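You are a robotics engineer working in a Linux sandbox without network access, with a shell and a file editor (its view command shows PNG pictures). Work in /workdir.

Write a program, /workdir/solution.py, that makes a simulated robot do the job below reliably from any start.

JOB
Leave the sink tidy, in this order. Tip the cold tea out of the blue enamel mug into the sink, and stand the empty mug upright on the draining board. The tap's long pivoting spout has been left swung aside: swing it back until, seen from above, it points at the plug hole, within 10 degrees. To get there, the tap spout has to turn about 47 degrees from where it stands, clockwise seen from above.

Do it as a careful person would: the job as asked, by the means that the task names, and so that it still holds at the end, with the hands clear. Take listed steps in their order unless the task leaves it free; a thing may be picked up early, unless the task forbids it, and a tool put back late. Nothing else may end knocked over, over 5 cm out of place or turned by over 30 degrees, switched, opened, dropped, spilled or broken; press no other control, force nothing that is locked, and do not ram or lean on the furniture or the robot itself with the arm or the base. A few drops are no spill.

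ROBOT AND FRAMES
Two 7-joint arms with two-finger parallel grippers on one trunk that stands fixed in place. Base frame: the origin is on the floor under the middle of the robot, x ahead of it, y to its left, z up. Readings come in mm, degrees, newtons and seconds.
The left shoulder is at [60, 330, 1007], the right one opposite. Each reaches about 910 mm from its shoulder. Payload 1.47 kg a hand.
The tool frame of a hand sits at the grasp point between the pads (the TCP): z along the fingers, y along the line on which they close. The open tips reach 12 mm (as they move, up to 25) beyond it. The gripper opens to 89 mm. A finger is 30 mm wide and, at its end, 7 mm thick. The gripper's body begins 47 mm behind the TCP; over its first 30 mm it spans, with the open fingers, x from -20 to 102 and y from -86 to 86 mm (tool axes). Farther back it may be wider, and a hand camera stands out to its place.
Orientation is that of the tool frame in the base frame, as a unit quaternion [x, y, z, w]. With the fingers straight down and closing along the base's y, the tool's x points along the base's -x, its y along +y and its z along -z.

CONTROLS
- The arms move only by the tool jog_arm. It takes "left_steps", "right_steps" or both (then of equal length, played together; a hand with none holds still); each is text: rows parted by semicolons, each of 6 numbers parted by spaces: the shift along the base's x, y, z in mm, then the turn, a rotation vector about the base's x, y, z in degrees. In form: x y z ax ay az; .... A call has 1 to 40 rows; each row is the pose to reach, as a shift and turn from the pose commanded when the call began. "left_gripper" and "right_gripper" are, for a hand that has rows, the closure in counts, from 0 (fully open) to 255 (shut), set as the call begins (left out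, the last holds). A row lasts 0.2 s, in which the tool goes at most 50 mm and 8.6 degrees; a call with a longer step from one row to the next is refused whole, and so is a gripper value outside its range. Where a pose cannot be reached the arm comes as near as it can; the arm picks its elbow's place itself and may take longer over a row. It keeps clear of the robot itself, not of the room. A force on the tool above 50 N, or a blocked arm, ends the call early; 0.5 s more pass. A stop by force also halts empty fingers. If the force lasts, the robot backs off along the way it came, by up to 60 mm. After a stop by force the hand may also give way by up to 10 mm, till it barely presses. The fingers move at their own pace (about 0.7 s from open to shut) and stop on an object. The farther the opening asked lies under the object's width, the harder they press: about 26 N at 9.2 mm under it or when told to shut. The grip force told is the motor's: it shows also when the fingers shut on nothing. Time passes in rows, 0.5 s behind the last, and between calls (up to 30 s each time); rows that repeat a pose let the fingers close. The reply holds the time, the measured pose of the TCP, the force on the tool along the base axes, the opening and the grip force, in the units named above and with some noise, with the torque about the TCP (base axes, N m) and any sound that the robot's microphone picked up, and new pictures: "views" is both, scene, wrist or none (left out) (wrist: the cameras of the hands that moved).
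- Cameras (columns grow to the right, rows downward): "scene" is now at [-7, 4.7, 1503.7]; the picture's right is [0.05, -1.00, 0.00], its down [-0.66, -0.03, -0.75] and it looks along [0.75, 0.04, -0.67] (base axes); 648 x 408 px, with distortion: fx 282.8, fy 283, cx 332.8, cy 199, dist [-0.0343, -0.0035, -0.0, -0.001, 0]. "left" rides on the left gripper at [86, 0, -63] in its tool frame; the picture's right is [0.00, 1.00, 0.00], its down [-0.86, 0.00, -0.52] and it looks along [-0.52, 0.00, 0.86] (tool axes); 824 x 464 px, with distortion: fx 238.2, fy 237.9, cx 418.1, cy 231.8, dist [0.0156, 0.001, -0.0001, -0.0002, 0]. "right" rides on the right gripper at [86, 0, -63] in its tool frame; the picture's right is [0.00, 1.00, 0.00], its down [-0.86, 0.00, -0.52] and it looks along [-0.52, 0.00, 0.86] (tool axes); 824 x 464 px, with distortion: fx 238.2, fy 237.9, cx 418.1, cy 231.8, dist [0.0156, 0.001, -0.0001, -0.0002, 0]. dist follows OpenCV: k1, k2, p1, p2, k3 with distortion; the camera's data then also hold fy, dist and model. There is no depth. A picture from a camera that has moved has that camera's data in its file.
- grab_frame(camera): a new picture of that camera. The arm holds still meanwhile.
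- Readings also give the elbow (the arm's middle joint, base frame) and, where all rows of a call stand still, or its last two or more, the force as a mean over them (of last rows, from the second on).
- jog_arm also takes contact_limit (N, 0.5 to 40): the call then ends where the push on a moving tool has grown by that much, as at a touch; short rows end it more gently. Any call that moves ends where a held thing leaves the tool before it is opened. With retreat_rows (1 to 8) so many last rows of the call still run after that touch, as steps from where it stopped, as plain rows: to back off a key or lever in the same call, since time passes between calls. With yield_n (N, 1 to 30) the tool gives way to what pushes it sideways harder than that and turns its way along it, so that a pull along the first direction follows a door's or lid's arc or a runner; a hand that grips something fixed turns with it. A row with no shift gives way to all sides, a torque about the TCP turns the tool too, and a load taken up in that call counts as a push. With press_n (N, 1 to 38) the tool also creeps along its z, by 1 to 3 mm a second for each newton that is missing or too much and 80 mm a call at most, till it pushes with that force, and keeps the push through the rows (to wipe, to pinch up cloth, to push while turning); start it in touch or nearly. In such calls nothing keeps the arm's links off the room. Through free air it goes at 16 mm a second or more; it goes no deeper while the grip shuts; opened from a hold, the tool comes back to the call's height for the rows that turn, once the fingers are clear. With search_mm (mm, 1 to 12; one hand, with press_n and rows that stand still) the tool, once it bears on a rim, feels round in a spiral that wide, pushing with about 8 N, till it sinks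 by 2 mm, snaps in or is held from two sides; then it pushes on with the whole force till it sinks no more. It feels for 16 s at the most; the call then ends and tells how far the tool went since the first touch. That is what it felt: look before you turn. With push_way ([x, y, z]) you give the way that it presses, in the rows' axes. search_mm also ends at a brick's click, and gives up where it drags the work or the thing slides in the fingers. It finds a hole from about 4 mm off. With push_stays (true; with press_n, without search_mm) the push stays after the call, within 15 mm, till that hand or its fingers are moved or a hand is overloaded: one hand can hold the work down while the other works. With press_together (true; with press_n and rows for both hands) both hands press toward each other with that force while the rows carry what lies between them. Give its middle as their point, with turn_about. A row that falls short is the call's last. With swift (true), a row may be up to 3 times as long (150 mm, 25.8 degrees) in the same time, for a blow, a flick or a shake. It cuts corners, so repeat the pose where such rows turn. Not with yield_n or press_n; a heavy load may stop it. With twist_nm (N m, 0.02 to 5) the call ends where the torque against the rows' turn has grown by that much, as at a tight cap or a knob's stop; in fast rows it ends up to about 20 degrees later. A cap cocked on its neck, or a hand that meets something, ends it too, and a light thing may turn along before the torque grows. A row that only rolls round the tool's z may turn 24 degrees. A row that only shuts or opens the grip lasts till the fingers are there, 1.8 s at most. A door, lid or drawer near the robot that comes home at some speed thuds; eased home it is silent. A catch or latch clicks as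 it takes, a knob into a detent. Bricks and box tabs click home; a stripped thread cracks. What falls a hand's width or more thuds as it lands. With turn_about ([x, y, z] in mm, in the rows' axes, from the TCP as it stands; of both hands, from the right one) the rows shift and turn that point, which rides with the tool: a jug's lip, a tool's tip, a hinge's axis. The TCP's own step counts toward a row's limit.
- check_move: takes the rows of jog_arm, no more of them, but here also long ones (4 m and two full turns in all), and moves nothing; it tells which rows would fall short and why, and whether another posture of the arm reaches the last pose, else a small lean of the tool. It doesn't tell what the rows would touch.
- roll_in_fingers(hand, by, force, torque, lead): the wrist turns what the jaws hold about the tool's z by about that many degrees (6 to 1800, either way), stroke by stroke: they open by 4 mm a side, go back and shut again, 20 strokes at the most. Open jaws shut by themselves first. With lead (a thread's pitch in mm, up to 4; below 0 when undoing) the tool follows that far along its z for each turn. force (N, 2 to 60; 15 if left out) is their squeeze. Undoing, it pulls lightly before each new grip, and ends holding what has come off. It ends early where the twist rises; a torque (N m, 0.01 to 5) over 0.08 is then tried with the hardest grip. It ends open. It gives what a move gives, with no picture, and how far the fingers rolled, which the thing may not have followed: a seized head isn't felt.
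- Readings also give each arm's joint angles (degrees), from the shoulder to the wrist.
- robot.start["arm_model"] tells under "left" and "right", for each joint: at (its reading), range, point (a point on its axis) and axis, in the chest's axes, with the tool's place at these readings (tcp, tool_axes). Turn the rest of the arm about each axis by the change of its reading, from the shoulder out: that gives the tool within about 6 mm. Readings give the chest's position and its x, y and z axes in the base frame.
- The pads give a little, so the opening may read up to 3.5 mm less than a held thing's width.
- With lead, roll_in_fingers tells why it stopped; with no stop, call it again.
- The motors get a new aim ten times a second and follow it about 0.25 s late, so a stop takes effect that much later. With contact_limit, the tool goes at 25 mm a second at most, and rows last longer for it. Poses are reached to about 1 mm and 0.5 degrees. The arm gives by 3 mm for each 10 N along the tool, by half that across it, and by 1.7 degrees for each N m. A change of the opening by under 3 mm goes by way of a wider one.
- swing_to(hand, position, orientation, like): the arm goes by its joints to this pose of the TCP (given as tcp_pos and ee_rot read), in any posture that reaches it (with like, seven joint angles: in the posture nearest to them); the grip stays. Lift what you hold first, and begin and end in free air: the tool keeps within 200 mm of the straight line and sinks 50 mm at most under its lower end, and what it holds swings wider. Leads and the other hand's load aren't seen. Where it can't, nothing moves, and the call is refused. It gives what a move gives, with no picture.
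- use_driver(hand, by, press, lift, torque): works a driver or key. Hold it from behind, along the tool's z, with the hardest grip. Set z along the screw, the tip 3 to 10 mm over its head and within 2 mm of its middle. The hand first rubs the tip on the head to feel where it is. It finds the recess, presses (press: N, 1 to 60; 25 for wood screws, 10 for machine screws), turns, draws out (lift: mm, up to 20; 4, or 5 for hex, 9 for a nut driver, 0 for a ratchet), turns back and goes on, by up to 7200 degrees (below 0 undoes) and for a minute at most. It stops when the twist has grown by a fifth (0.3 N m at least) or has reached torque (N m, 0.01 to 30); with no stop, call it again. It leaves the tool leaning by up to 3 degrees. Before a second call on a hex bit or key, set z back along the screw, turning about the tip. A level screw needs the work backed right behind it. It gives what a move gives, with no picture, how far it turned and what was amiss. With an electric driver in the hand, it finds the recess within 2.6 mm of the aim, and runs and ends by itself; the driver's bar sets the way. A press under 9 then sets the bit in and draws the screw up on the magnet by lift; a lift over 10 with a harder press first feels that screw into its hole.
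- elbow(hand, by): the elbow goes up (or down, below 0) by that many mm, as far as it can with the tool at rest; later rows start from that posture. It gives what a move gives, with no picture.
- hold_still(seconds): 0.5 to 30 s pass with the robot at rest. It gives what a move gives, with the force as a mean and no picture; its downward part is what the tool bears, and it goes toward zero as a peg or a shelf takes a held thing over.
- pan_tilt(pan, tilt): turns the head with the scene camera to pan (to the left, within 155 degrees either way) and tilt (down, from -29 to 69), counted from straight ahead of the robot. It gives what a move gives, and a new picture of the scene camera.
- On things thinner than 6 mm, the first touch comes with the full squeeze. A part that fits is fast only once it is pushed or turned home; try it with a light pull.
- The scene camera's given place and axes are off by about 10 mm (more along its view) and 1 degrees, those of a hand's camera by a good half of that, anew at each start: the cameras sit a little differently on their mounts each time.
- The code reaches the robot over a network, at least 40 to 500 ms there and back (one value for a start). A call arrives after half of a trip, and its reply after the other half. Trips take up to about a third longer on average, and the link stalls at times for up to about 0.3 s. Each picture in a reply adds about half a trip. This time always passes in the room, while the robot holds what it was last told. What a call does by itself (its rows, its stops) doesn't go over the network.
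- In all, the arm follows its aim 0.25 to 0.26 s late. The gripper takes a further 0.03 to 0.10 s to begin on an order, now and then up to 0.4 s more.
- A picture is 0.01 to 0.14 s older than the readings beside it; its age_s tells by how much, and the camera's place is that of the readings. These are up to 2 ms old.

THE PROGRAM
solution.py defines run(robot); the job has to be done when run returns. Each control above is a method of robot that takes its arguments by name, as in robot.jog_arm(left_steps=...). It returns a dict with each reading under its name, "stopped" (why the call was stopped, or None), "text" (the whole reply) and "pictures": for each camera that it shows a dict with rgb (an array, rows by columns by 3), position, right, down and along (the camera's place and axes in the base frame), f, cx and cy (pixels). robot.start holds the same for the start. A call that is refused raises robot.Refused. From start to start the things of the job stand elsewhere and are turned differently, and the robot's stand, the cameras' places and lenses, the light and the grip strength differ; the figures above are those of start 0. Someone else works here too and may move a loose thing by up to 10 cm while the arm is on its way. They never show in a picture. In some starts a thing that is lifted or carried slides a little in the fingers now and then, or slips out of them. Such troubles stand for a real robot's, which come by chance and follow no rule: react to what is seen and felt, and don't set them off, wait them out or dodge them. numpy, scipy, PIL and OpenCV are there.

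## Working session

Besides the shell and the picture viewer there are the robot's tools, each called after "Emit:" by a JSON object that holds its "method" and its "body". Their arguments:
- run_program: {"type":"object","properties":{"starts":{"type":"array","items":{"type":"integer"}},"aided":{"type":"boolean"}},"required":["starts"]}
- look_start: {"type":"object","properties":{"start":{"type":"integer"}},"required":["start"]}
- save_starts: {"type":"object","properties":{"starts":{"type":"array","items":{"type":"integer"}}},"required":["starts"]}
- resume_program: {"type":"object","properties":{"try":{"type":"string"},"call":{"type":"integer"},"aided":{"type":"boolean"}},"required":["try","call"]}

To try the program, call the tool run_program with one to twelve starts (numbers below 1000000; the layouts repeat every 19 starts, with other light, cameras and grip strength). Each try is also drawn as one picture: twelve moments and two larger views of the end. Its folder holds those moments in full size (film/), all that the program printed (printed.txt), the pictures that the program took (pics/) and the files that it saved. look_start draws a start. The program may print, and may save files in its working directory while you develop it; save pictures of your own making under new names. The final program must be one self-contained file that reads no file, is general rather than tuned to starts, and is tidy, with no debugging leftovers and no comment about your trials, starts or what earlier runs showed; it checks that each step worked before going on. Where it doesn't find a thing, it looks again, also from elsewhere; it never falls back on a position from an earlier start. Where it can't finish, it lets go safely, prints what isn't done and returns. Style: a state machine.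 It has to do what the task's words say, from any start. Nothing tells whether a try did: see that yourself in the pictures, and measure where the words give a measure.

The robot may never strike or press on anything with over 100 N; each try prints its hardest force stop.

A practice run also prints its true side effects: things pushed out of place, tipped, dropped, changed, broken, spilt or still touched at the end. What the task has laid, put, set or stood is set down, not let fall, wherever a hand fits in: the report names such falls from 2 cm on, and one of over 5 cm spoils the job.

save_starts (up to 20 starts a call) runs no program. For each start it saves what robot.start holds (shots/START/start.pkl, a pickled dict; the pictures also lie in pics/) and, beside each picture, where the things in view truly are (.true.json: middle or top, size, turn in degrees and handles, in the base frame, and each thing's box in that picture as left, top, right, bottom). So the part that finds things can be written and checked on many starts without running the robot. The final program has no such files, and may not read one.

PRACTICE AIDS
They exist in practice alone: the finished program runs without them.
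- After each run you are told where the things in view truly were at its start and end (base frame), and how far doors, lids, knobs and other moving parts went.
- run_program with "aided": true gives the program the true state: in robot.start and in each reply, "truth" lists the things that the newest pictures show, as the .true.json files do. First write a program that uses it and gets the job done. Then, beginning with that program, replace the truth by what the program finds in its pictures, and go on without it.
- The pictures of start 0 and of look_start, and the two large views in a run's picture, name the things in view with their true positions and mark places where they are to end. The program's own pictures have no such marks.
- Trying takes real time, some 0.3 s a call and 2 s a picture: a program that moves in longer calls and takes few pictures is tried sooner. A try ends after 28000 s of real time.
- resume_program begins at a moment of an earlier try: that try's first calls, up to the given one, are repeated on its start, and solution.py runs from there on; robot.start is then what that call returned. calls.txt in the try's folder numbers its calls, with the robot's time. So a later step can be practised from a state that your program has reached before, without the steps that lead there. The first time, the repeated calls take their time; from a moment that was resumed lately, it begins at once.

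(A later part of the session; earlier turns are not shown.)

```bash
cd /workdir/dev; ls; wc -l p*.py; cat build.sh; cat p1_geom.py
```

```text
base.py
build.sh
cal.pkl
cal0.pkl
calib.py
cam.py
data.py
drop.py
e1.py
e2.py
kin.py
m1.py
p1_geom.py
p2_see.py
p3_old.py
p3_plan.py
p4_job.py
proto.py
proto_head.py
sh.py
t_blk.py
t_cal.py
t_col.py
t_dbg.py
t_f.py
t_f2.py
t_feat.py
t_h.py
t_held.py
t_mug.py
t_mug2.py
t_ov.py
t_ov2.py
t_park.py
t_plan.py
t_see.py
t_sp.py
t_v.py
tracing.py
  262 p1_geom.py
  238 p2_see.py
  141 p3_old.py
  178 p3_plan.py
  350 p4_job.py
   76 proto.py
   48 proto_head.py
 1293 total
#!/bin/sh
cd /workdir/dev; cat p1_geom.py p2_see.py p3_plan.py p4_job.py "$@" > ../solution.py; python -m py_compile ../solution.py; wc -l ../solution.py
"""Tidy the sink: empty the mug, stand it on the draining board, swing the spout back.

Lengths are in mm and angles in degrees unless a name says otherwise. A pose is a
4 x 4 matrix in the base frame; most functions also take stacks of poses.
"""
import collections
import contextlib
import enum
import itertools

import cv2
import numpy as np
from scipy.spatial.transform import Rotation

# ------------------------------------------------------------------------ dimensions
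# The sink unit. Its frame lies on the floor under the plug hole, x toward the wall.
BASIN_Z, BOARD_Z, EDGE_Z = 640.0, 794.0, 800.0
BASIN_MIDDLE, BASIN_HALF, BASIN_CORNER = np.array([10.0, 0.0]), np.array([216.0, 304.0]), 110.0
FRONT_X = -265.0
BOARD_MIDDLE, BOARD_HALF = np.array([-45.0, -504.0]), np.array([175.0, 155.0])
SURFACES = ((BASIN_Z, (-175, -275), (195, 275)), (BOARD_Z, (-245, -680), (160, -305)))      # height and corners
PLUG_RADIUS = 43.0
PIVOT = np.array([208.0, -138.0])
TAP_BLOCK = np.array([[265.0, -195.5, 804.0], [295.0, -81.0, 971.0]])
SPOUT_LENGTH, SPOUT_RADIUS, SPOUT_Z, SPOUT_SLOPE, OUTLET_Z = 165.0, 7.5, 972.0, -0.09, 932.0
FIXTURES = np.array([
    TAP_BLOCK,
    [[285, -700, 790], [900, 352, 903]],      # splash back
    [[188, -160, 885], [260, -116, 980]],     # tap body
    [[190, -255, 885], [235, -138, 975]],     # tap lever
    [[163, -426, 790], [300, -207, 864]],     # sponge tray
    [[205, -655, 790], [320, -425, 1040]],    # bottles
    [[168, -20, 990], [900, 2000, 2200]],     # bay window
    [[260, -90, 990], [900, 0, 2200]],        # its slanting side
    [[-245, 370, 700], [900, 1500, 945]],     # dish rack and pot
], float)

# The mug. Its frame lies in the middle of its foot, z toward the rim, x toward the handle.
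MUG_HEIGHT, RIM_RADIUS, WALL_RADIUS = 80.0, 43.0, 40.5
HANDLE_LINE = np.array([[40, 0, 64], [52, 0, 70], [63, 0, 69], [71, 0, 61], [73, 0, 50],
                        [69, 0, 38], [59, 0, 28], [48, 0, 23], [40, 0, 22]], float)
HANDLE_HALF_WIDTH = 7.0

# Edges of an open finger that its hand's camera sees, in the tool frame.
FINGER_EDGES = np.array([[[15.2, 52.9, -26], [15.2, 52, 8.1]], [[15.2, 51, 11.1], [15.2, 46.8, 11.1]],
                         [[11.2, 44.8, 11.6], [-12.1, 44.8, 11.6]], [[-15.1, 44.8, 7.6], [-15.1, 44.8, -24]]])

# Balls (x, y, z, radius) that fill the hand, in the tool frame.
HAND_BALLS = np.array(
    [[0, s * y, z, r] for s in (-1, 1)
     for y, z, r in ((28, 10, 15), (36, -18, 17), (56, -46, 16), (27, -70, 27), (22, -100, 33), (12, -130, 38))]
    + [[0, 0, -165, 50], [0, 0, -205, 42], [0, 0, -247, 43], [-42, 0, -98, 25], [86, 0, -63, 26], [58, 0, -100, 12]],
    float)

# ------------------------------------------------------------------------ poses


def turn(axis, degrees):
    """Pose that turns about the axis 'x', 'y' or 'z'."""
    pose = np.eye(4)
    pose[:3, :3] = Rotation.from_euler(axis, degrees, degrees=True).as_matrix()
    return pose


def shift(x, y, z):
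    pose = np.eye(4)
    pose[:3, 3] = x, y, z
    return pose


def raised(pose, height):
    return shift(0, 0, height) @ pose


def moved_to(pose, point):
    return shift(*(point - pose[:3, 3])) @ pose


def apply(pose, points):
    return np.asarray(points, float) @ np.swapaxes(pose[..., :3, :3], -1, -2) + pose[..., None, :3, 3]


def wrap(degrees):
    return (degrees + 180.0) % 360.0 - 180.0


def bearing(vector):
    return np.degrees(np.arctan2(vector[1], vector[0]))


def lean(pose):
    """Angle between the z axis of the pose and the vertical."""
    return np.degrees(np.arccos(np.clip(pose[2, 2], -1, 1)))


def hand_pose(point, heading, tilt):
    """Fingers tilted from straight down toward the heading, with the camera on the upper side."""
    return shift(*point) @ turn('z', heading) @ turn('y', -tilt) @ turn('x', 180)


def difference(start, end):
    """Shift and rotation vector (radians) from one pose to another, in base axes."""
    relative = end[..., :3, :3] @ np.swapaxes(start[..., :3, :3], -1, -2)
    return end[..., :3, 3] - start[..., :3, 3], Rotation.from_matrix(relative).as_rotvec()


def between(start, end, part):
    move, rotvec = difference(start, end)
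    pose = start.copy()
    pose[..., :3, 3] += part * move
    pose[..., :3, :3] = Rotation.from_rotvec(part * rotvec).as_matrix() @ start[..., :3, :3]
    return pose


def eased(path, speed, spin):
    """Poses along the path, one for each row of 0.2 s, with a soft start and stop."""
    times = [0.0]
    for start, end in zip(path, path[1:]):
        move, rotvec = difference(start, end)
        times.append(times[-1] + max(np.linalg.norm(move) / speed, np.degrees(np.linalg.norm(rotvec)) / spin, 1e-3))
    rows = np.arange(1, int(times[-1] / 0.2) + 4)
    strides = np.minimum(np.minimum(rows, rows[::-1]), 3)
    places = np.interp(np.cumsum(strides) / strides.sum() * times[-1], times, np.arange(len(path)))
    legs = np.minimum(places.astype(int), len(path) - 2)
    return [between(path[leg], path[leg + 1], place - leg) for leg, place in zip(legs, places)]


def ring(radius, z, count=24):
    angles = np.linspace(0, 2 * np.pi, count, endpoint=False)
    return np.c_[radius * np.cos(angles), radius * np.sin(angles), np.full(count, z)]


def grid(*choices):
    return list(itertools.product(*choices))


# ------------------------------------------------------------------------ the room and the arms
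MUG_OUTLINE = np.r_[ring(RIM_RADIUS, MUG_HEIGHT, 8), ring(WALL_RADIUS, 0, 8), HANDLE_LINE[2:7:2]]
MUG_LEEWAY = 10.0                 # the mug may pass nearer to the furniture than the arm may


class Sink:
    """The sink unit where it was seen, and the free space around it."""

    def __init__(self, pose):
        self.pose = pose
        self.yaw = bearing(pose[:3, 0])
        self.spout_bearing = None

    def point(self, x, y, z):
        return apply(self.pose, [[x, y, z]])[0]

    def local(self, points):
        return (points - self.pose[:3, 3]) @ self.pose[:3, :3]

    def plug_bearing(self):
        """Bearing of the plug hole from the spout's pivot."""
        return self.yaw + bearing(-PIVOT)

    def spout_point(self, direction, radius):
        along = turn('z', direction)[:3, 0]
        return self.point(*PIVOT, SPOUT_Z + SPOUT_SLOPE * radius) + radius * along

    def inside_basin(self, points):
        """How far the points lie inside the basin's outline, seen from above."""
        over = np.abs(self.local(points)[..., :2] - BASIN_MIDDLE) - (BASIN_HALF - BASIN_CORNER)
        return BASIN_CORNER - np.linalg.norm(np.maximum(over, 0), axis=-1) - np.minimum(over.max(-1), 0)

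    def inside_board(self, point):
        """How far the point lies inside the draining board's outline, seen from above."""
        return (BOARD_HALF - np.abs(self.local(point)[:2] - BOARD_MIDDLE)).min()

    def distance(self, points, with_spout=True):
        """Distance from the points to the nearest piece of furniture."""
        local = self.local(points)
        height = local[..., 2] - EDGE_Z
        taper = np.clip(-height * 0.08, 0, None)
        aside = np.maximum(self.inside_basin(points) - taper, FRONT_X - local[..., 0])
        gap = np.hypot(np.maximum(aside, 0), np.maximum(height, 0)) + np.minimum(np.maximum(aside, height), 0)
        gap = np.minimum(gap, local[..., 2] - BASIN_Z)
        for low, high in FIXTURES:
            gap = np.minimum(gap, np.linalg.norm(local - np.clip(local, low, high), axis=-1))
        if with_spout and self.spout_bearing is not None:
            root, bend = (self.spout_point(self.spout_bearing, r) for r in (0, SPOUT_LENGTH))
            for a, b in ((root, bend), (bend, np.r_[bend[:2], OUTLET_Z])):
                part = np.clip((points - a) @ (b - a) / ((b - a) @ (b - a)), 0, 1)
                gap = np.minimum(gap, np.linalg.norm(points - a - part[..., None] * (b - a), axis=-1) - 10)
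        return gap


class Arm:
    """Kinematics of one arm, for stacks of joint angles in radians."""

    def __init__(self, start, side):
        model, chest = start['arm_model'][side], np.array(start['chest position'])
        self.at, self.range = np.radians(model['at']), np.radians(model['range'])
        self.points, self.axes = np.array(model['point']) + chest, np.array(model['axis'])
        self.axes /= np.linalg.norm(self.axes, axis=1, keepdims=True)
        self.cross = np.cross(np.eye(3), self.axes[:, None])
        self.tool = shift(*(chest + model['tcp']))
        self.tool[:3, :3] = Rotation.from_matrix(np.transpose(model['tool_axes'])).as_matrix()
        self.side, self.shoulder = side, self.points[0]

    def forward(self, joints):
        """Tool poses, and a point and the axis of each joint."""
        chain, link = (np.tile(np.eye(4), (len(joints), 1, 1)) for _ in range(2))
        points, axes = [], []
        for point, axis, cross, angle in zip(self.points, self.axes, self.cross, (joints - self.at).T):
            points.append(chain[:, :3, :3] @ point + chain[:, :3, 3])
            axes.append(chain[:, :3, :3] @ axis)
            angle = angle[:, None, None]
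            link[:, :3, :3] = np.eye(3) + np.sin(angle) * cross + (1 - np.cos(angle)) * (cross @ cross)
            link[:, :3, 3] = point - link[:, :3, :3] @ point
            chain = chain @ link
        return chain @ self.tool, np.stack(points, 1), np.stack(axes, 1)

    def track(self, joints, aims, rounds=4):
        """Joint angles at the aims by the least joint motion, as the controller moves."""
        for _ in range(rounds):
            tool, points, axes = self.forward(joints)
            move, rotvec = difference(tool, aims)
            jacobian = np.concatenate([np.cross(axes, tool[:, None, :3, 3] - points) / 300, axes], 2)
            normal = np.swapaxes(jacobian, 1, 2) @ jacobian + 1e-3 * np.eye(6)
            step = (jacobian @ np.linalg.solve(normal, np.c_[move / 300, rotvec][..., None]))[..., 0]
            joints = np.clip(joints + np.clip(step, -0.3, 0.3), *self.range.T)
        return joints

    def margins(self, joints, aims, sink, load, with_spout):
        """Clearance to the furniture and spare reach; either is negative where an aim fails."""
        tool, points, axes = self.forward(joints)
        elbow, wrist = points[:, 3], points[:, 5]
        forearm = axes[:, 4] * np.sum(axes[:, 4] * (elbow - wrist), 1, keepdims=True)
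        balls = HAND_BALLS
        if load is not None:
            balls = np.r_[balls, np.c_[apply(load, MUG_OUTLINE), np.full(len(MUG_OUTLINE), -MUG_LEEWAY)]]
        links = [elbow, (wrist + points[:, 6]) / 2] + [wrist + part * forearm for part in np.linspace(0, 1, 6)]
        centres = np.concatenate([apply(aims, balls[:, :3]), np.stack(links, 1)], 1)
        radii = np.r_[balls[:, 3], 80, 55, np.full(6, 62)]
        clearance = (sink.distance(centres, with_spout) - radii).min(1)
        move, rotvec = difference(tool, aims)
        miss = np.linalg.norm(move, axis=1) + 200 * np.linalg.norm(rotvec, axis=1)
        slack = np.degrees(np.minimum(joints - self.range[:, 0], self.range[:, 1] - joints)).min(1)
        spare = np.minimum(2 * slack - 10, 640 - np.linalg.norm(wrist - self.shoulder, axis=1))
        return clearance, np.where(miss > 6, -miss, spare)

    def rate(self, joints, paths, sink, load=None, with_spout=True):
        """Follow each path of tool poses in thought: its least margin, and the joints at its end."""
        paths = np.asarray(paths)
        joints = np.tile(joints, (len(paths), 1)) if np.ndim(joints) == 1 else joints
        last, least = self.forward(joints)[0], np.full(len(paths), np.inf)
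        for aims in np.swapaxes(paths, 0, 1):
            move, rotvec = difference(last, aims)
            count = int(max(np.linalg.norm(move, axis=1).max() / 45, np.linalg.norm(rotvec, axis=1).max() / 0.25)) + 1
            for index in range(1, count + 1):
                step = between(last, aims, index / count)
                before, joints = joints, self.track(joints, step)
                calm = np.maximum(50 - np.degrees(np.abs(joints - before)).max(1), 15)
                least = np.min([least, calm, *self.margins(joints, step, sink, load, with_spout)], 0)
            last = aims
        return least, joints
```

```bash
cd /workdir/dev; cat p2_see.py
```

```text
# ------------------------------------------------------------------------ seeing
# The least scores that count as a find.
FINGERS_SEEN, SINK_SEEN, TAP_SEEN, SPOUT_SEEN = 0.5, 1.1, 0.75, 0.2
MUG_SEEN, HELD_MUG_SEEN, TEA_SEEN = 0.68, 0.5, 0.05
UPRIGHT, LYING = 0.0, 88.0


def ramp(values, low, high):
    return np.clip((values - low) / (high - low), 0, 1)


def unit(vectors):
    return vectors / (np.linalg.norm(vectors, axis=-1, keepdims=True) + 1e-9)


def stacked(positions, axes, angles):
    """Stack of poses from positions and turns about the named axes, each about the turned ones."""
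    poses = np.tile(np.eye(4), (len(positions), 1, 1))
    poses[:, :3, :3] = Rotation.from_euler(axes, angles, degrees=True).as_matrix()
    poses[:, :3, 3] = positions
    return poses


def climb(score, guesses, spread, rounds=9, brood=250):
    """Random search that breeds from the best guesses in ever smaller steps: (guess, score)."""
    random = np.random.default_rng(0)
    guesses = np.array(guesses, float)
    values = np.concatenate([score(part) for part in np.array_split(guesses, len(guesses) // 2000 + 1)])
    for step in 0.75 ** np.arange(rounds):
        best = np.argsort(-values)[:12]
        young = guesses[random.choice(best, brood)] + step * random.normal(0, spread, (brood, len(spread)))
        guesses, values = np.r_[guesses[best], young], np.r_[values[best], score(young)]
    return guesses[values.argmax()], values.max()


class View:
    """A picture turned into maps of evidence that can be read at points in the room."""

    def __init__(self, picture, mount_error=(0, 0, 0)):
        self.picture = picture
        self.axes = np.array([picture['right'], picture['down'], picture['along']])
        self.position = np.array(picture['position']) + mount_error @ self.axes
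        logs = np.log(cv2.GaussianBlur(np.float32(picture['rgb']), (0, 0), 0.7) + 10)
        self.light = logs.mean(2)
        tint = logs - self.light[..., None]
        tint -= np.median(tint[np.abs(tint).max(2) <= np.quantile(np.abs(tint).max(2), 0.7)], 0)
        red, green, blue = cv2.split(tint)
        self.blue = ramp(blue - red, 0.3, 0.8) * ramp(blue - green, 0.05, 0.2)
        self.bluish = ramp(blue - red, 0.1, 1.1)
        self.tea = ramp(red - green, 0.15, 0.35) * ramp(red - blue, 0.25, 0.5)
        self.wood = ramp(red - green, 0.08, 0.22) * ramp(red - blue, 0.2, 0.45)
        self.detail = ramp(np.abs(self.light - cv2.GaussianBlur(self.light, (0, 0), 2)), 0.02, 0.12)

    def project(self, points):
        x, y, z = np.moveaxis((points - self.position) @ self.axes.T, -1, 0)
        x, y = x / np.maximum(z, 1), y / np.maximum(z, 1)
        square = np.minimum(x * x + y * y, 5)
        k1, k2 = self.picture['dist'][:2]
        gain = 1 + square * (k1 + square * k2)
        return np.stack([self.picture['f'] * gain * x + self.picture['cx'],
                         self.picture['fy'] * gain * y + self.picture['cy']], -1)

    @staticmethod
    def sample(layer, pixels, border=cv2.BORDER_CONSTANT):
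        flat = np.float32(pixels).reshape(len(pixels), -1, 2)
        return cv2.remap(layer, flat, None, cv2.INTER_LINEAR, borderMode=border).reshape(pixels.shape[:-1])

    def read(self, layer, points):
        """The map's values at a stack of point lists."""
        return self.sample(layer, self.project(points))


def find_mount_error(shots):
    """How far a hand's camera sits from its given place, in its own axes, by the edges of the open fingers."""
    ends = np.r_[FINGER_EDGES, FINGER_EDGES * (1, -1, 1)]
    points = ends[:, :1] + np.linspace(0, 1, 10)[:, None] * (ends[:, 1:] - ends[:, :1])
    weights = np.tile([1.5, 0.5, 1, 1.5], 2) / 9

    def fit(view, tool, errors):
        pixels = view.project(apply(tool, points) - (errors @ view.axes)[:, None, None])
        across = 1.5 * unit((pixels[:, :, -1:] - pixels[:, :, :1])[..., ::-1] * (1, -1))
        one, other = (view.sample(view.light, pixels + side * across, cv2.BORDER_REPLICATE) for side in (-1, 1))
        return np.sqrt(ramp(np.abs(one - other), 0.02, 0.5)).mean(2) @ weights

    def score(errors):
        return np.mean([fit(view, tool, errors) for view, tool in shots], 0)

    error, value = climb(score, grid(*[np.arange(-18, 19, 1.5)] * 3), (1, 1, 1))
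    return error if value > FINGERS_SEEN else np.zeros(3)


def sink_parts(view, poses):
    """How well the tap's wooden block, the plug hole and the unit's front edge fit each pose."""
    (face, right, bottom), (back, left, top) = TAP_BLOCK
    inside, outside = [], []
    for gap in (3, 8, 16):
        for points, out in ((inside, -gap), (outside, gap)):
            points += grid([face], (right - out, left + out), np.linspace(bottom + 60, top - 5, 6))
            points += grid([back + out], np.linspace(right + 8, left - 8, 8), [top])
    block = view.read(view.wood, apply(poses, inside)).mean(1) - view.read(view.wood, apply(poses, outside)).mean(1)
    rings = [view.read(view.detail, apply(poses, np.concatenate([ring(PLUG_RADIUS * size, BASIN_Z) for size in sizes]))).mean(1)
             for sizes in ((0.7, 0.85, 1.0), (1.3, 1.45))]
    below, above = (view.read(view.light, apply(poses, grid([FRONT_X], np.linspace(-650, 300, 30), heights)))
                    for heights in ((735, 750), (790, 805)))
    return block, rings[0] - rings[1], np.clip(below - above, 0, 0.8).mean(1)


def find_sink(view, known=None):
    """The sink's pose, looked for anywhere ahead or near a known pose; None if it isn't seen."""
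    def poses(guesses):
        return stacked(np.c_[guesses[:, :2], np.zeros(len(guesses))], 'z', guesses[:, 2:])

    def score(guesses):
        block, plug, edge = sink_parts(view, poses(guesses))
        if known is None:
            return block + 0.5 * plug + edge
        return block + 0.5 * plug - 0.02 * (guesses[:, 2] - known.yaw) ** 2

    if known is None:
        guesses = grid(np.arange(400, 860, 15), np.arange(-150, 500, 15), (-10, -5, 0, 5, 10))
    else:
        guesses = np.r_[known.pose[:2, 3], known.yaw] + grid(np.arange(-45, 46, 5), np.arange(-45, 46, 5), [0])
    guess, value = climb(score, guesses, (8, 8, 1.5))
    return Sink(poses(guess[None])[0]) if value > (SINK_SEEN if known is None else TAP_SEEN) else None


def find_spout(view, sink):
    """Bearing of the spout from its pivot, by the streaks along its chrome tube; None if it isn't seen."""
    directions = sink.yaw + np.arange(105, 255, 0.5)
    radii, offsets = np.arange(50.0, 160.0, 4), np.arange(-20.0, 21.0, 2)
    tube = np.array([(r, side, SPOUT_Z + SPOUT_SLOPE * r) for r, side in grid(radii, offsets)])
    poses = stacked(np.tile(sink.point(*PIVOT, 0), (len(directions), 1)), 'z', directions[:, None])
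    light = view.read(view.light, apply(poses, tube)).reshape(len(directions), len(radii), len(offsets))
    across, along = np.abs(np.diff(light, axis=2))[:, 1:], np.abs(np.diff(light, axis=1))[:, :, 1:]
    streaks = ramp(across - along, 0, 0.2).mean(1)
    on_tube = np.abs(offsets[1:] - 1) < SPOUT_RADIUS + 2
    scores = streaks[:, on_tube].mean(1) - streaks[:, ~on_tube].mean(1)
    near = (np.abs(directions - directions[scores.argmax()]) < 8) * np.maximum(scores - scores.max() / 2, 0)
    return float(near @ directions / near.sum()) if scores.max() > SPOUT_SEEN else None


MUG_WALL = np.concatenate([ring(WALL_RADIUS, z, 14) for z in (9, 28, 47, 66)])
MUG_DISC = np.r_[ring(31, 0, 10), ring(14, 0, 4)]
MUG_MOUTH = MUG_DISC + (0, 0, MUG_HEIGHT)
HANDLE_TANGENTS = unit(HANDLE_LINE[2:] - HANDLE_LINE[:-2])


def rim_fit(view, poses):
    """How much of the rim shows as a step from the white inside to the dark bead, from 0 to 1."""
    rim = view.project(apply(poses, ring(WALL_RADIUS, MUG_HEIGHT, 36)))
    outward = unit((np.roll(rim, 1, 1) - np.roll(rim, -1, 1))[..., ::-1] * (1, -1))
    outward *= np.sign(np.sum(outward * (rim - rim.mean(1, keepdims=True)), -1, keepdims=True))
    scale = view.picture['f'] / np.linalg.norm(poses[:, :3, 3] + MUG_HEIGHT * poses[:, :3, 2] - view.position, axis=1)
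    steps = np.maximum(1.3 * scale, 1.1)[:, None, None, None] * np.arange(-4, 5)[:, None]
    profile = view.sample(view.light, rim[:, :, None] + steps * outward[:, :, None], cv2.BORDER_REPLICATE)
    drops = ramp(profile[..., :-2] - profile[..., 2:], 0.05, 0.5)
    return (drops * (0.3, 0.5, 0.75, 1.0, 0.75, 0.5, 0.3)).max(2).mean(1)


def handle_fit(view, poses):
    """How well a thin blue band shows where each pose puts the handle."""
    points = apply(poses, HANDLE_LINE[1:-1])
    aside = 14 * unit(np.cross(points - view.position, HANDLE_TANGENTS @ np.swapaxes(poses[:, :3, :3], 1, 2)))
    middle, one, other = (view.read(view.bluish, points + offset) for offset in (0, aside, -aside))
    return np.sort(np.maximum(middle - np.maximum(one, other), 0), 1)[:, -4:].mean(1)


def mug_fit(view, poses):
    """How well the mug at each pose explains the picture: blue outside, rim, and tea or white within."""
    eye = ((view.position - poses[:, :3, 3])[:, None] @ poses[:, :3, :3])
    wall_facing = np.maximum(np.sum(unit(eye - MUG_WALL) * unit(MUG_WALL * (1, 1, 0)), -1), 0)
    foot_facing, mouth_facing = (np.maximum(sign * unit(eye[:, 0] - (0, 0, z))[:, 2], 0) for sign, z in ((-1, 0), (1, MUG_HEIGHT)))
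    wall = np.pi * (wall_facing * (view.read(view.blue, apply(poses, MUG_WALL)) - 0.25)).mean(1)
    foot = 0.8 * foot_facing * (view.read(view.blue, apply(poses, MUG_DISC)).mean(1) - 0.25)
    tea, blue, detail = (view.read(layer, apply(poses, MUG_MOUTH)).mean(1) for layer in (view.tea, view.blue, view.detail))
    mouth = mouth_facing * (0.4 * tea - blue - 0.6 * np.maximum(detail - 0.35, 0))
    return wall + foot + mouth + ramp(mouth_facing, 0.05, 0.45) * rim_fit(view, poses)


def mimics_plug(view, sink, poses):
    """Whether each pose puts the rim where, seen from afar, the plug hole's ring would pass for it."""
    sight = sink.point(0, 0, BASIN_Z) - view.position
    mouths = poses[:, :3, 3] + MUG_HEIGHT * poses[:, :3, 2] - view.position
    return (np.linalg.norm(np.cross(mouths, unit(sight)), axis=1) < 25) & (np.linalg.norm(sight) > 400)


def best_resting_mug(view, sink, surface, attitude, last):
    """The best fitting mug in this attitude on this surface, as (score, pose)."""
    level, corner, far_corner = surface
    height = level + (RIM_RADIUS if attitude == LYING else MUG_HEIGHT / 2)

    def poses(guesses):
        count = len(guesses)
        middles = np.c_[guesses[:, :2], np.full(count, height)]
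        angles = np.c_[guesses[:, 2], np.full(count, attitude)]
        return sink.pose @ stacked(middles, 'ZY', angles) @ shift(0, 0, -MUG_HEIGHT / 2)

    def score(guesses):
        return mug_fit(view, poses(guesses)) - 0.25 * mimics_plug(view, sink, poses(guesses))

    pitch, headings = (14, range(0, 360, 30)) if attitude == LYING else (5, [0])
    guesses = grid(*(np.arange(low, high, pitch) for low, high in zip(corner, far_corner)), headings)
    guess, value = climb(score, guesses, (0.6 * pitch, 0.6 * pitch, 12))
    rolled = poses(guess[None]) @ stacked(np.zeros((72, 3)), 'z', np.arange(0, 360, 5.0)[:, None])
    handle = handle_fit(view, rolled) - (apply(rolled, HANDLE_LINE)[..., 2].min(1) < level - 2)
    likeness = 0 if last is None else rolled[:, :3, 0] @ last[:3, 0]
    return value + 0.2 * ramp(handle.max(), 0.05, 0.25), rolled[np.argmax(handle + 0.05 * likeness)]


def find_mug(view, sink, last):
    """Pose of the mug at rest in the basin or beside it; None if it isn't seen.

    A handle that is hidden is taken to point as it did in the last pose.
    """
    fits = [best_resting_mug(view, sink, surface, attitude, last) for surface, attitude in grid(SURFACES, (UPRIGHT, LYING))]
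    value, pose = max(fits, key=lambda fit: fit[0])
    return pose if value > MUG_SEEN else None


def find_held_mug(view, tool, load):
    """The mug's pose in the tool frame, looked for around the last one; None if it isn't seen."""
    def loads(guesses):
        return stacked(guesses[:, :3], 'XYZ', guesses[:, 3:]) @ load

    def score(guesses):
        return mug_fit(view, tool @ loads(guesses)) - 0.006 * np.sum((guesses / spread) ** 2, 1)

    spread = np.array([6, 3, 14, 2.5, 12, 3])
    guess, value = climb(score, np.random.default_rng(0).normal(0, spread, (4000, 6)), spread / 2.5, rounds=10, brood=400)
    return loads(guess[None])[0] if value > HELD_MUG_SEEN else None


def shows_tea(view, mug):
    """Whether tea shows low down in the mug."""
    points = np.concatenate([MUG_DISC + (0, 0, height) for height in (5, 15, 25)])
    return view.read(view.tea, apply(mug[None], points)).mean() > TEA_SEEN
```

```bash
cd /workdir/dev; cat p3_plan.py
```

```text
# ------------------------------------------------------------------------ planning
PINCH_RADIUS = 36.0
FIRM_TILT = 30.0                  # a pinch that slants more is only good for a short, low move
HOVER, NEAR, LIFT = 100.0, 55.0, 25.0
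FREE_Z = 1090.0                   # a hand this high may swing freely
POUR_TILT = 115.0
AMPLE, FAIR, SCANT = 30.0, 18.0, 4.0      # margins: more is no better; good enough; the least that will do

Plan = collections.namedtuple('Plan', 'side path margin joints')


def ranked(side, paths, costs, margins, joints):
    """The paths that will do, as (worth, plan), the best trade of margin against cost first."""
    options = [(min(margin, AMPLE) - cost, Plan(side, list(path), margin, end))
               for path, cost, margin, end in zip(paths, costs, margins, joints) if margin >= SCANT]
    return sorted(options, key=lambda option: -option[0])


def best_of(options):
    return max(options, key=lambda option: option[0])[1] if options else None


def facing(tool):
    """Bearing of the hand's camera side."""
    return bearing(np.cross(tool[:3, 1], [0, 0, -1]))


def slant(load):
    """Angle between the fingers and the axis of the held mug."""
    return 180 - lean(load)


def pinch_depth(load):
    """How far under the held mug's rim the grasp point lies."""
    return MUG_HEIGHT - np.linalg.inv(load)[2, 3]


def displacement(before, after):
    """The farthest that any part of the mug has moved between two poses."""
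    return np.linalg.norm(apply(after, MUG_OUTLINE) - apply(before, MUG_OUTLINE), axis=1).max()


def unrolled(mug, last):
    """The mug's pose, turned about its own axis till it is most like the last one."""
    return mug @ turn('z', bearing(last[:3, 0] @ mug[:3, :3]))


def pinch(azimuth, sense, tilt):
    """Tool pose in the mug's frame with one finger inside the rim and one outside."""
    depth = np.interp(abs(tilt), (FIRM_TILT, 60), (20, 4))
    return turn('z', azimuth) @ hand_pose((PINCH_RADIUS, 0, MUG_HEIGHT - depth), 90 * sense, tilt)


def standing(load, point, heading):
    """Tool pose at which the held mug stands upright at the point, the hand facing the heading."""
    tool = np.linalg.inv(load)
    return shift(*point) @ turn('z', heading - facing(tool)) @ tool


def plan_carry(arm, joints, sink, load, to_board):
    """Path that stands the held mug on the draining board, or else in the open part of the basin."""
    here = arm.forward(joints[None])[0][0]
    if to_board:
        spots = [(np.r_[BOARD_MIDDLE + offset, BOARD_Z], 0.12 * np.hypot(*offset)) for offset in grid((0, -35, -70), (0, 35, 70))]
        veers, floor = (-30, -15, 0, 15, 30), EDGE_Z
    else:
        spots = [(np.r_[x, y, BASIN_Z], 0) for x, y in grid((-70, 0, 60), (-120, 110))]
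        veers, floor = range(-180, 180, 30), BASIN_Z if sink.inside_basin(here[:3, 3]) > 0 else EDGE_Z
    paths, costs = [], []
    for (spot, cost), veer, height, front in grid(spots, veers, (35, 70), (0, 70)):
        point = sink.point(*spot)
        stand = standing(load, point, bearing(point - arm.shoulder) + veer)
        start = raised(here, max(floor + height - apply(here @ load, MUG_OUTLINE)[:, 2].min(), 0))
        end = raised(stand, floor + height - point[2])
        middle = shift(*(-front * sink.pose[:3, 0])) @ between(start, end, 0.5)
        paths.append([start, middle, end, raised(stand, LIFT)])
        costs.append(cost + 0.02 * (abs(veer) + height + front))
    margins, ends = arm.rate(joints, paths, sink, load)
    stands = raised(np.array(paths)[:, -1], -LIFT)
    leaving = arm.rate(ends, np.stack([stands, stands @ shift(0, 0, -HOVER)], 1), sink)[0]
    return best_of(ranked(arm.side, paths, costs, np.minimum(margins, leaving), ends))


def plan_pour(arm, joints, sink, load):
    """Path that brings the held mug over the open basin and tips it there, away from the fingers.

    Its second pose is the last at which the mug is upright.
    """
    here, tool = arm.forward(joints[None])[0][0], np.linalg.inv(load)
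    away = bearing(-tool[:3, 3])
    ahead = np.sign(wrap(facing(tool) - away))
    paths, costs = [], []
    for skew, spot, height, veer, swivel in grid(
            (0, 30, 60), ((-70, -20), (-70, 80), (0, 60)), (790, 830, 870), (-30, 0, 30), (0, 35, 70, 105)):
        lip = turn('z', away + ahead * skew) @ shift(RIM_RADIUS, 0, MUG_HEIGHT)
        point = sink.point(*spot, height)
        upright = moved_to(standing(load, point, bearing(point - arm.shoulder) + veer) @ load @ lip, point)
        tipping = [upright @ turn('z', -ahead * swivel * part) @ turn('y', POUR_TILT * part) @ np.linalg.inv(lip) @ tool
                   for part in np.linspace(0, 1, 9)]
        paths.append([raised(between(here, tipping[0], 0.5), 10)] + tipping)
        costs.append(0.06 * (height - 790) + 0.03 * (abs(veer) + swivel + skew))
    return best_of(ranked(arm.side, paths, costs, *arm.rate(joints, paths, sink, load)))


def ways_in(arm, joints, sink, mug):
    """Ranked paths to a pinch of the rim, each ending with its hover and its grasp pose."""
    paths, costs = [], []
    for azimuth, sense, tilt in grid(range(45, 316, 15), (1, -1), range(-60, 61, 10)):
        grasp = mug @ pinch(azimuth, sense, tilt)
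        if lean(grasp) < 117 or (sink.distance(apply(grasp, HAND_BALLS[:, :3])) - HAND_BALLS[:, 3]).min() < SCANT:
            continue
        veer = abs(wrap(facing(grasp) - bearing(grasp[:3, 3] - arm.shoulder)))
        if lean(mug) < 30 and (veer > 110 or tilt < 0):
            continue
        hover = grasp @ shift(0, 0, -HOVER)
        x, y, z = sink.local(hover[:3, 3])
        for spot in ((x, y), (-90, np.clip(y, -80, 200)), (-90, np.clip(y, 40, 200))):
            entry = moved_to(hover, sink.point(*spot, max(z + 30, 930)))
            paths.append([entry, moved_to(entry, sink.point(*spot, max(z, 850))), hover, grasp])
            costs.append(0.04 * veer + 0.12 * abs(abs(tilt) - 20) + 0.1 * max(0, abs(azimuth - 180) - 110))
    return ranked(arm.side, paths, costs, *arm.rate(joints, paths, sink)) if paths else []


def plan_grasp(arms, joints, sink, mug, full):
    """Path to the pinch from which the rest of the mug's journey has the best margin.

    Where no firm pinch serves, one is taken by which the mug can be stood in the open basin.
    """
    options = sorted((option for side, arm in arms.items() for option in ways_in(arm, joints[side], sink, mug)),
                     key=lambda option: -option[0])
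    for direct in (True, False):
        weighed = []
        for _, plan in options:
            arm, grasp = arms[plan.side], plan.path[-1]
            load = np.linalg.inv(grasp) @ mug
            if direct and (lean(mug) > 30 or slant(load) > FIRM_TILT + 1):
                continue
            if any(other.side == plan.side and np.linalg.norm(difference(other.path[-1], grasp)[1]) < 0.3 for _, other in weighed):
                continue
            margin, lifted = plan.margin, arm.rate(plan.joints, [[raised(grasp, LIFT)]], sink)[1][0]
            if direct and full:
                pour = plan_pour(arm, lifted, sink, load)
                margin = min(margin, pour.margin if pour else 0)
                lifted = arm.rate(pour.joints, [pour.path[:0:-1]], sink)[1][0] if pour else lifted
            carry = plan_carry(arm, lifted, sink, load, direct) if margin >= SCANT else None
            weighed.append((min(margin, carry.margin if carry else 0), plan))
            if weighed[-1][0] >= FAIR or len(weighed) == 6:
                break
        if weighed and max(margin for margin, _ in weighed) >= SCANT:
            return best_of(weighed)
    return None


def plan_swing(arms, joints, sink):
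    """Path that comes down astride the spout and takes it round till it points at the plug hole."""
    directions = sink.spout_bearing + np.linspace(0, wrap(sink.plug_bearing() - sink.spout_bearing), 9)
    paths, costs = [], []
    for tilt, radius in grid((25, 35, 45), (110, 125)):
        arc = [raised(hand_pose(sink.spout_point(direction, radius), direction + 180, tilt), 6) for direction in directions]
        paths.append([raised(arc[0], 80)] + arc + [raised(arc[-1], 70)])
        costs.append(0.1 * abs(tilt - 35) + 0.1 * (125 - radius))
    return best_of([option for side, arm in arms.items()
                    for option in ranked(side, paths, costs, *arm.rate(joints[side], paths, sink, with_spout=False))])


def plan_retreat(arm, joints, sink):
    """The freest path on which the empty hand rises into the open air over the sink's front."""
    here = arm.forward(joints[None])[0][0]
    x, y, z = sink.local(here[:3, 3])
    paths, costs = [], []
    for spot, part in grid(((x, y), (-90, y), (-90, np.clip(y, -80, 200))), (0, 0.5, 1)):
        top = sink.point(-140, spot[1], FREE_Z)
        steps = [moved_to(here, sink.point(*spot, max(z, height))) for height in (850, 960)]
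        paths.append(steps + [between(moved_to(here, top), hand_pose(top, bearing(top - arm.shoulder), 30), part)])
        costs.append(3 * part + 0.02 * np.hypot(spot[0] - x, spot[1] - y))
    return paths[np.argmax(np.minimum(arm.rate(joints, paths, sink)[0], AMPLE) - costs)]
```

```bash
cd /workdir/dev; cat p4_job.py
```

```text
# ------------------------------------------------------------------------ the robot
SIDES = ('right', 'left')
OPEN, ASTRIDE_SPOUT, ASTRIDE_RIM, AROUND_SPOUT, SHUT = 0, 100, 120, 205, 255      # gripper closures
BRISK, STEADY, GENTLE, CREEP = (160, 35), (85, 25), (45, 20), (18, 10)            # paces, in mm and degrees a second
PARK_POSES = {'left': hand_pose((400, 440, 1160), -25, 40), 'right': hand_pose((400, -440, 1160), 25, 40)}
PARK_JOINTS = [25, -59, -36, 134, -13, 62, -29]
EMPTY_OPENING = 3.0


class Mishap(Exception):
    """A step did not go as planned."""


class Body:
    """The arms and cameras, worked in terms of poses."""

    def __init__(self, robot):
        self.robot, self.readings = robot, robot.start
        self.arms = {side: Arm(robot.start, side) for side in SIDES}
        self.mount_errors = {side: np.zeros(3) for side in SIDES}
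        self.parked = set()

    def pose(self, side):
        pose = shift(*self.readings[f'{side}_tcp_pos'])
        pose[:3, :3] = Rotation.from_quat(self.readings[f'{side}_ee_rot']).as_matrix()
        return pose

    def joints(self, side):
        return np.radians(self.readings[f'{side}_joint angles'])

    def all_joints(self):
        return {side: self.joints(side) for side in SIDES}

    def opening(self, side):
        return self.readings[f'{side}_gripper_width']

    def look(self, side):
        return View(self.robot.grab_frame(camera=side)['pictures'][side], self.mount_errors[side])

    def look_round(self, pan, tilt):
        self.readings = self.robot.pan_tilt(pan=pan, tilt=tilt)
        return View(self.readings['pictures']['scene'])

    def wait(self, seconds):
        self.readings = self.robot.hold_still(seconds=seconds)

    def grip(self, side, closure):
        self.readings = self.robot.jog_arm(**{f'{side}_steps': '0 0 0 0 0 0', f'{side}_gripper': closure})

    def move(self, side, path, pace, closure=None, touch=None):
        """Follow the path. With a touch force, stop where it is felt and return whether it was."""
        options = {name: value for name, value in ((f'{side}_gripper', closure), ('contact_limit', touch)) if value is not None}
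        aims = eased([self.pose(side), *path], *pace)
        self.parked.discard(side)
        while aims:
            here, rows, turned = self.pose(side), [], 0
            while aims and len(rows) < 40 and turned < 150:
                move, rotvec = difference(here, aims.pop(0))
                rows.append(' '.join(f'{value:.2f}' for value in (*move, *np.degrees(rotvec))))
                turned = np.degrees(np.linalg.norm(rotvec))
            self.readings = self.robot.jog_arm(**{f'{side}_steps': '; '.join(rows)}, **options)
            if self.readings['stopped']:
                if touch is None:
                    raise Mishap(self.readings['stopped'])
                return True
        move, rotvec = difference(self.pose(side), path[-1])
        if np.linalg.norm(move) > 10 or np.degrees(np.linalg.norm(rotvec)) > 6:
            raise Mishap(f'the {side} arm fell short')
        return False

    def park(self, side):
        pose = PARK_POSES[side]
        self.readings = self.robot.swing_to(hand=side, position=pose[:3, 3].tolist(), like=PARK_JOINTS,
                                            orientation=Rotation.from_matrix(pose[:3, :3]).as_quat().tolist())
        if self.readings['stopped']:
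            raise Mishap(self.readings['stopped'])
        self.parked.add(side)

    def park_and_calibrate(self, side):
        """Park the arm, and find how its camera sits from the open fingers in a picture before and one after."""
        self.mount_errors[side] = np.zeros(3)
        self.grip(side, OPEN)
        before = self.look(side), self.pose(side)
        self.park(side)
        self.mount_errors[side] = find_mount_error([before, (self.look(side), self.pose(side))])


# ------------------------------------------------------------------------ the job
HEAD_VIEWS = ((0, 42), (15, 50), (-15, 35), (35, 42), (-35, 42))      # pan and tilt
# Viewpoints of the hands: the side, and the place, heading and tilt in the sink's frame.
TAP_VIEWS = (('left', (0, -115, 1080), 0, 50), ('right', (0, -150, 1080), 0, 50), ('left', (-55, -70, 1145), 0, 48))
BASIN_VIEWS = (('left', (-80, 110, 1100), -10, 30), ('right', (-90, -200, 1100), 20, 30), ('left', (-10, -40, 1090), 0, 15))
BOARD_VIEWS = (('left', (-70, -90, 1130), -15, 35), ('right', (-140, -430, 1110), 0, 30))
AIM_TOLERANCE = 4.0
SHALLOW_PINCH = 8.0
MOST_VISITS, MOST_REGRIPS = 10, 3


class State(enum.Enum):
    SURVEY = enum.auto()
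    FIND_MUG = enum.auto()
    REACH = enum.auto()
    PICK_UP = enum.auto()
    CHECK_HOLD = enum.auto()
    POUR = enum.auto()
    STAND_IN_BASIN = enum.auto()
    STAND_ON_BOARD = enum.auto()
    CHECK_SPOUT = enum.auto()
    SWING_SPOUT = enum.auto()
    RECOVER = enum.auto()
    RETIRE = enum.auto()
    END = enum.auto()


class Job:
    """The state machine. Each state has a method of its name, which returns the next state."""

    def __init__(self, robot):
        self.body = Body(robot)
        self.troubles = (Mishap, robot.Refused)
        self.sink = self.mug = None
        self.side = self.load = None      # the hand that takes the mug, and the mug's pose in its tool frame
        self.holding = self.emptied = self.placed = self.aimed = False
        self.visits = collections.Counter()

    def run(self):
        state = State.SURVEY
        while state is not State.END:
            self.visits[state] += 1
            if self.visits[state] > MOST_VISITS * (2 if state is State.CHECK_HOLD else 1):
                state = State.RETIRE
            try:
                state = getattr(self, state.name.lower())()
            except self.troubles as trouble:
                print(f'{state.name}: {trouble}')
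                state = State.RECOVER

    # ---- states
    def survey(self):
        """Find the sink with the head camera, then its exact place and the spout with a hand's."""
        for side in SIDES:
            self.body.park_and_calibrate(side)
        for pan, tilt in HEAD_VIEWS:
            self.sink = find_sink(self.body.look_round(pan, tilt))
            if self.sink is not None and self.locate_tap():
                return State.FIND_MUG
        print('The sink and its tap were not found.')
        return State.RETIRE

    def find_mug(self):
        """Look for the mug, and see whether it stands emptied on the draining board."""
        was_on_board = self.mug is not None and self.sink.inside_basin(self.mug[:3, 3]) < 0
        for view in self.views(BOARD_VIEWS + BASIN_VIEWS if was_on_board else BASIN_VIEWS + BOARD_VIEWS):
            mug = find_mug(view, self.sink, self.mug)
            if mug is not None:
                self.mug = mug
                stands = lean(mug) < 10 and mug[2, 3] > BOARD_Z - 10 and self.sink.inside_board(mug[:3, 3]) > WALL_RADIUS
                self.placed = self.emptied and stands
                if not self.placed:
                    return State.REACH
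                return State.RETIRE if self.aimed else State.CHECK_SPOUT
        self.placed = False
        raise Mishap('the mug was not found')

    def reach(self):
        """Bring the open fingers just over the rim, looking on the way whether the mug is still there."""
        self.aimed = False
        self.stow(*SIDES)
        plan = plan_grasp(self.body.arms, self.body.all_joints(), self.sink, self.mug, not self.emptied)
        if plan is None:
            raise Mishap('there is no room to grip the mug')
        self.side, self.load = plan.side, np.linalg.inv(plan.path[-1]) @ self.mug
        self.body.move(self.side, plan.path[:1], BRISK, ASTRIDE_RIM)
        for via, gap, pace in ((plan.path[1:2], HOVER, BRISK), ([], NEAR, GENTLE), ([], NEAR, GENTLE)):
            mug = find_mug(self.body.look(self.side), self.sink, self.mug)
            if mug is None:
                return State.FIND_MUG
            if displacement(self.mug, unrolled(mug, self.mug)) > 18 or mug[:3, 0] @ self.mug[:3, 0] < 0.9:
                print('The mug is not as it was seen before.')
                self.mug = mug
                return State.REACH
            self.mug = unrolled(mug, self.mug)
            self.body.move(self.side, [*via, self.mug @ np.linalg.inv(self.load) @ shift(0, 0, -gap)], pace)
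        return State.PICK_UP

    def pick_up(self):
        """Lower the fingers astride the rim, pinch it and lift the mug off the ground."""
        grasp = self.mug @ np.linalg.inv(self.load)
        if not self.body.move(self.side, [grasp], CREEP, touch=6):
            load = find_held_mug(self.body.look(self.side), self.body.pose(self.side), self.load)
            if load is not None and displacement(self.load, load) < 25:
                self.body.grip(self.side, SHUT)
                self.holding = self.body.opening(self.side) > EMPTY_OPENING
        if not self.holding:
            self.let_go()
            raise Mishap('the fingers missed the rim')
        self.body.move(self.side, [raised(grasp, LIFT)], GENTLE)
        return State.CHECK_HOLD

    def check_hold(self):
        """See how the mug hangs in the fingers and whether tea is left in it."""
        view = self.look_at_load()
        mug = self.body.pose(self.side) @ self.load
        self.emptied = self.emptied and not shows_tea(view, mug)
        if lean(mug) > 45 or (pinch_depth(self.load) < SHALLOW_PINCH and self.visits[State.STAND_IN_BASIN] < MOST_REGRIPS):
            print('The mug needs a new grip.')
            return State.STAND_IN_BASIN
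        return State.STAND_ON_BOARD if self.emptied else State.POUR

    def pour(self):
        """Tip the mug over the basin, let it drain and bring it upright again."""
        planned = self.load
        plan = plan_pour(self.body.arms[self.side], self.body.joints(self.side), self.sink, planned)
        if plan is None:
            return State.STAND_IN_BASIN
        self.body.move(self.side, plan.path[:2], STEADY)
        self.look_at_load()
        if displacement(planned, self.load) < 18 and pinch_depth(self.load) > min(pinch_depth(planned) - 5, SHALLOW_PINCH):
            self.body.move(self.side, plan.path[2:], STEADY)
            self.body.wait(2)
            self.body.move(self.side, plan.path[-2:0:-1], STEADY)
            self.emptied = True
        return State.CHECK_HOLD

    def stand_in_basin(self):
        """Stand the mug in the open part of the basin, to take hold of it anew."""
        return State.FIND_MUG if self.stand(on_board=False) else State.RETIRE

    def stand_on_board(self):
        return State.FIND_MUG if self.stand(on_board=True) else State.STAND_IN_BASIN

    def check_spout(self):
        """Measure where the spout points; once it is right, the mug gets a last look."""
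        if not self.locate_tap():
            raise Mishap('the spout was not found')
        self.aimed = abs(wrap(self.sink.spout_bearing - self.sink.plug_bearing())) < AIM_TOLERANCE
        return State.FIND_MUG if self.aimed else State.SWING_SPOUT

    def swing_spout(self):
        """Lead the spout round between loosely closed fingers."""
        self.stow(*SIDES)
        plan = plan_swing(self.body.arms, self.body.all_joints(), self.sink)
        if plan is None:
            raise Mishap('the spout is out of reach')
        side, (above, astride, *arc, _) = plan.side, plan.path
        self.body.move(side, [above], BRISK, ASTRIDE_SPOUT)
        if not self.body.move(side, [astride], GENTLE, touch=6):
            self.body.grip(side, AROUND_SPOUT)
            self.body.move(side, arc, GENTLE, touch=15)
            self.body.grip(side, ASTRIDE_SPOUT)
        self.body.move(side, [raised(self.body.pose(side), 70)], GENTLE)
        self.sink.spout_bearing = facing(self.body.pose(side)) + 180
        return State.CHECK_SPOUT

    def recover(self):
        """After a mishap, go on with the mug if it is still held, or else stand back and look again."""
        self.body.wait(1)
        self.holding = self.holding and self.body.opening(self.side) > EMPTY_OPENING
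        if self.holding:
            return State.CHECK_HOLD
        self.stow(*SIDES[::-1])
        return State.SURVEY if self.sink is None else State.FIND_MUG

    def retire(self):
        """Put down what is still held, take the hands clear and tell what isn't done."""
        for put_down in (lambda: self.stand(on_board=False), lambda: self.set_down(300)):
            with contextlib.suppress(*self.troubles):
                if self.holding:
                    put_down()
        for side in SIDES:
            with contextlib.suppress(*self.troubles):
                if not (self.holding and side == self.side):
                    self.stow(side)
        steps = (('emptying the mug', self.emptied), ('standing it on the draining board', self.placed),
                 ('swinging the spout over the plug hole', self.aimed))
        undone = [name for name, done in steps if not done]
        print('Not done: ' + '; '.join(undone) + '.' if undone else 'The sink is tidy.')
        return State.END

    # ---- steps that several states share
    def stow(self, *sides):
        """Take these empty hands out of the sink and park them."""
        for side in sides:
            if side not in self.body.parked:
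                if self.sink is not None and self.body.pose(side)[2, 3] < FREE_Z - 20:
                    self.body.move(side, plan_retreat(self.body.arms[side], self.body.joints(side), self.sink), BRISK)
                self.body.park(side)

    def views(self, viewpoints):
        """Pictures by the hands' cameras, from one viewpoint after another."""
        for side, place, heading, tilt in viewpoints:
            pose = hand_pose(self.sink.point(*place), self.sink.yaw + heading, tilt)
            self.stow(*(other for other in SIDES if other != side))
            if self.body.pose(side)[2, 3] < SPOUT_Z + 50 or self.margin(side, [pose]) < FAIR:
                self.stow(side)
            if self.margin(side, [pose]) >= SCANT:
                self.body.move(side, [pose], BRISK, OPEN)
                yield self.body.look(side)

    def margin(self, side, path):
        return self.body.arms[side].rate(self.body.joints(side), [path], self.sink)[0][0]

    def locate_tap(self):
        """Measure the sink's place and the spout's bearing from nearby; False if they weren't seen."""
        for view in self.views(TAP_VIEWS):
            sink = find_sink(view, self.sink)
            if sink is not None:
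                sink.spout_bearing = find_spout(view, sink)
                if sink.spout_bearing is not None:
                    self.sink = sink
                    return True
        return False

    def look_at_load(self):
        """Measure anew how the mug sits in the fingers; returns the view."""
        view = self.body.look(self.side)
        if self.body.opening(self.side) < EMPTY_OPENING:
            raise Mishap('the mug slipped out of the fingers')
        load = find_held_mug(view, self.body.pose(self.side), self.load)
        if load is not None:
            self.load = load
        return view

    def stand(self, on_board):
        """Carry the mug to the draining board or the open basin and stand it there; False if there is no way."""
        plan = plan_carry(self.body.arms[self.side], self.body.joints(self.side), self.sink, self.load, on_board)
        if plan is None:
            return False
        spot = (plan.path[-1] @ self.load)[:3, 3]
        self.body.move(self.side, plan.path[:-1], STEADY)
        self.look_at_load()
        self.body.move(self.side, [standing(self.load, spot, facing(plan.path[-1]))], GENTLE)
        self.set_down(LIFT + 25)
        return True

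    def set_down(self, depth):
        """Lower the mug until the ground bears it, then let go."""
        if not self.body.move(self.side, [raised(self.body.pose(self.side), -depth)], CREEP, touch=4):
            raise Mishap('no ground was felt under the mug')
        self.mug = self.body.pose(self.side) @ self.load
        self.let_go()

    def let_go(self):
        self.body.grip(self.side, ASTRIDE_RIM)
        self.holding = False
        self.body.move(self.side, [self.body.pose(self.side) @ shift(0, 0, -HOVER)], GENTLE)


def run(robot):
    Job(robot).run()
```

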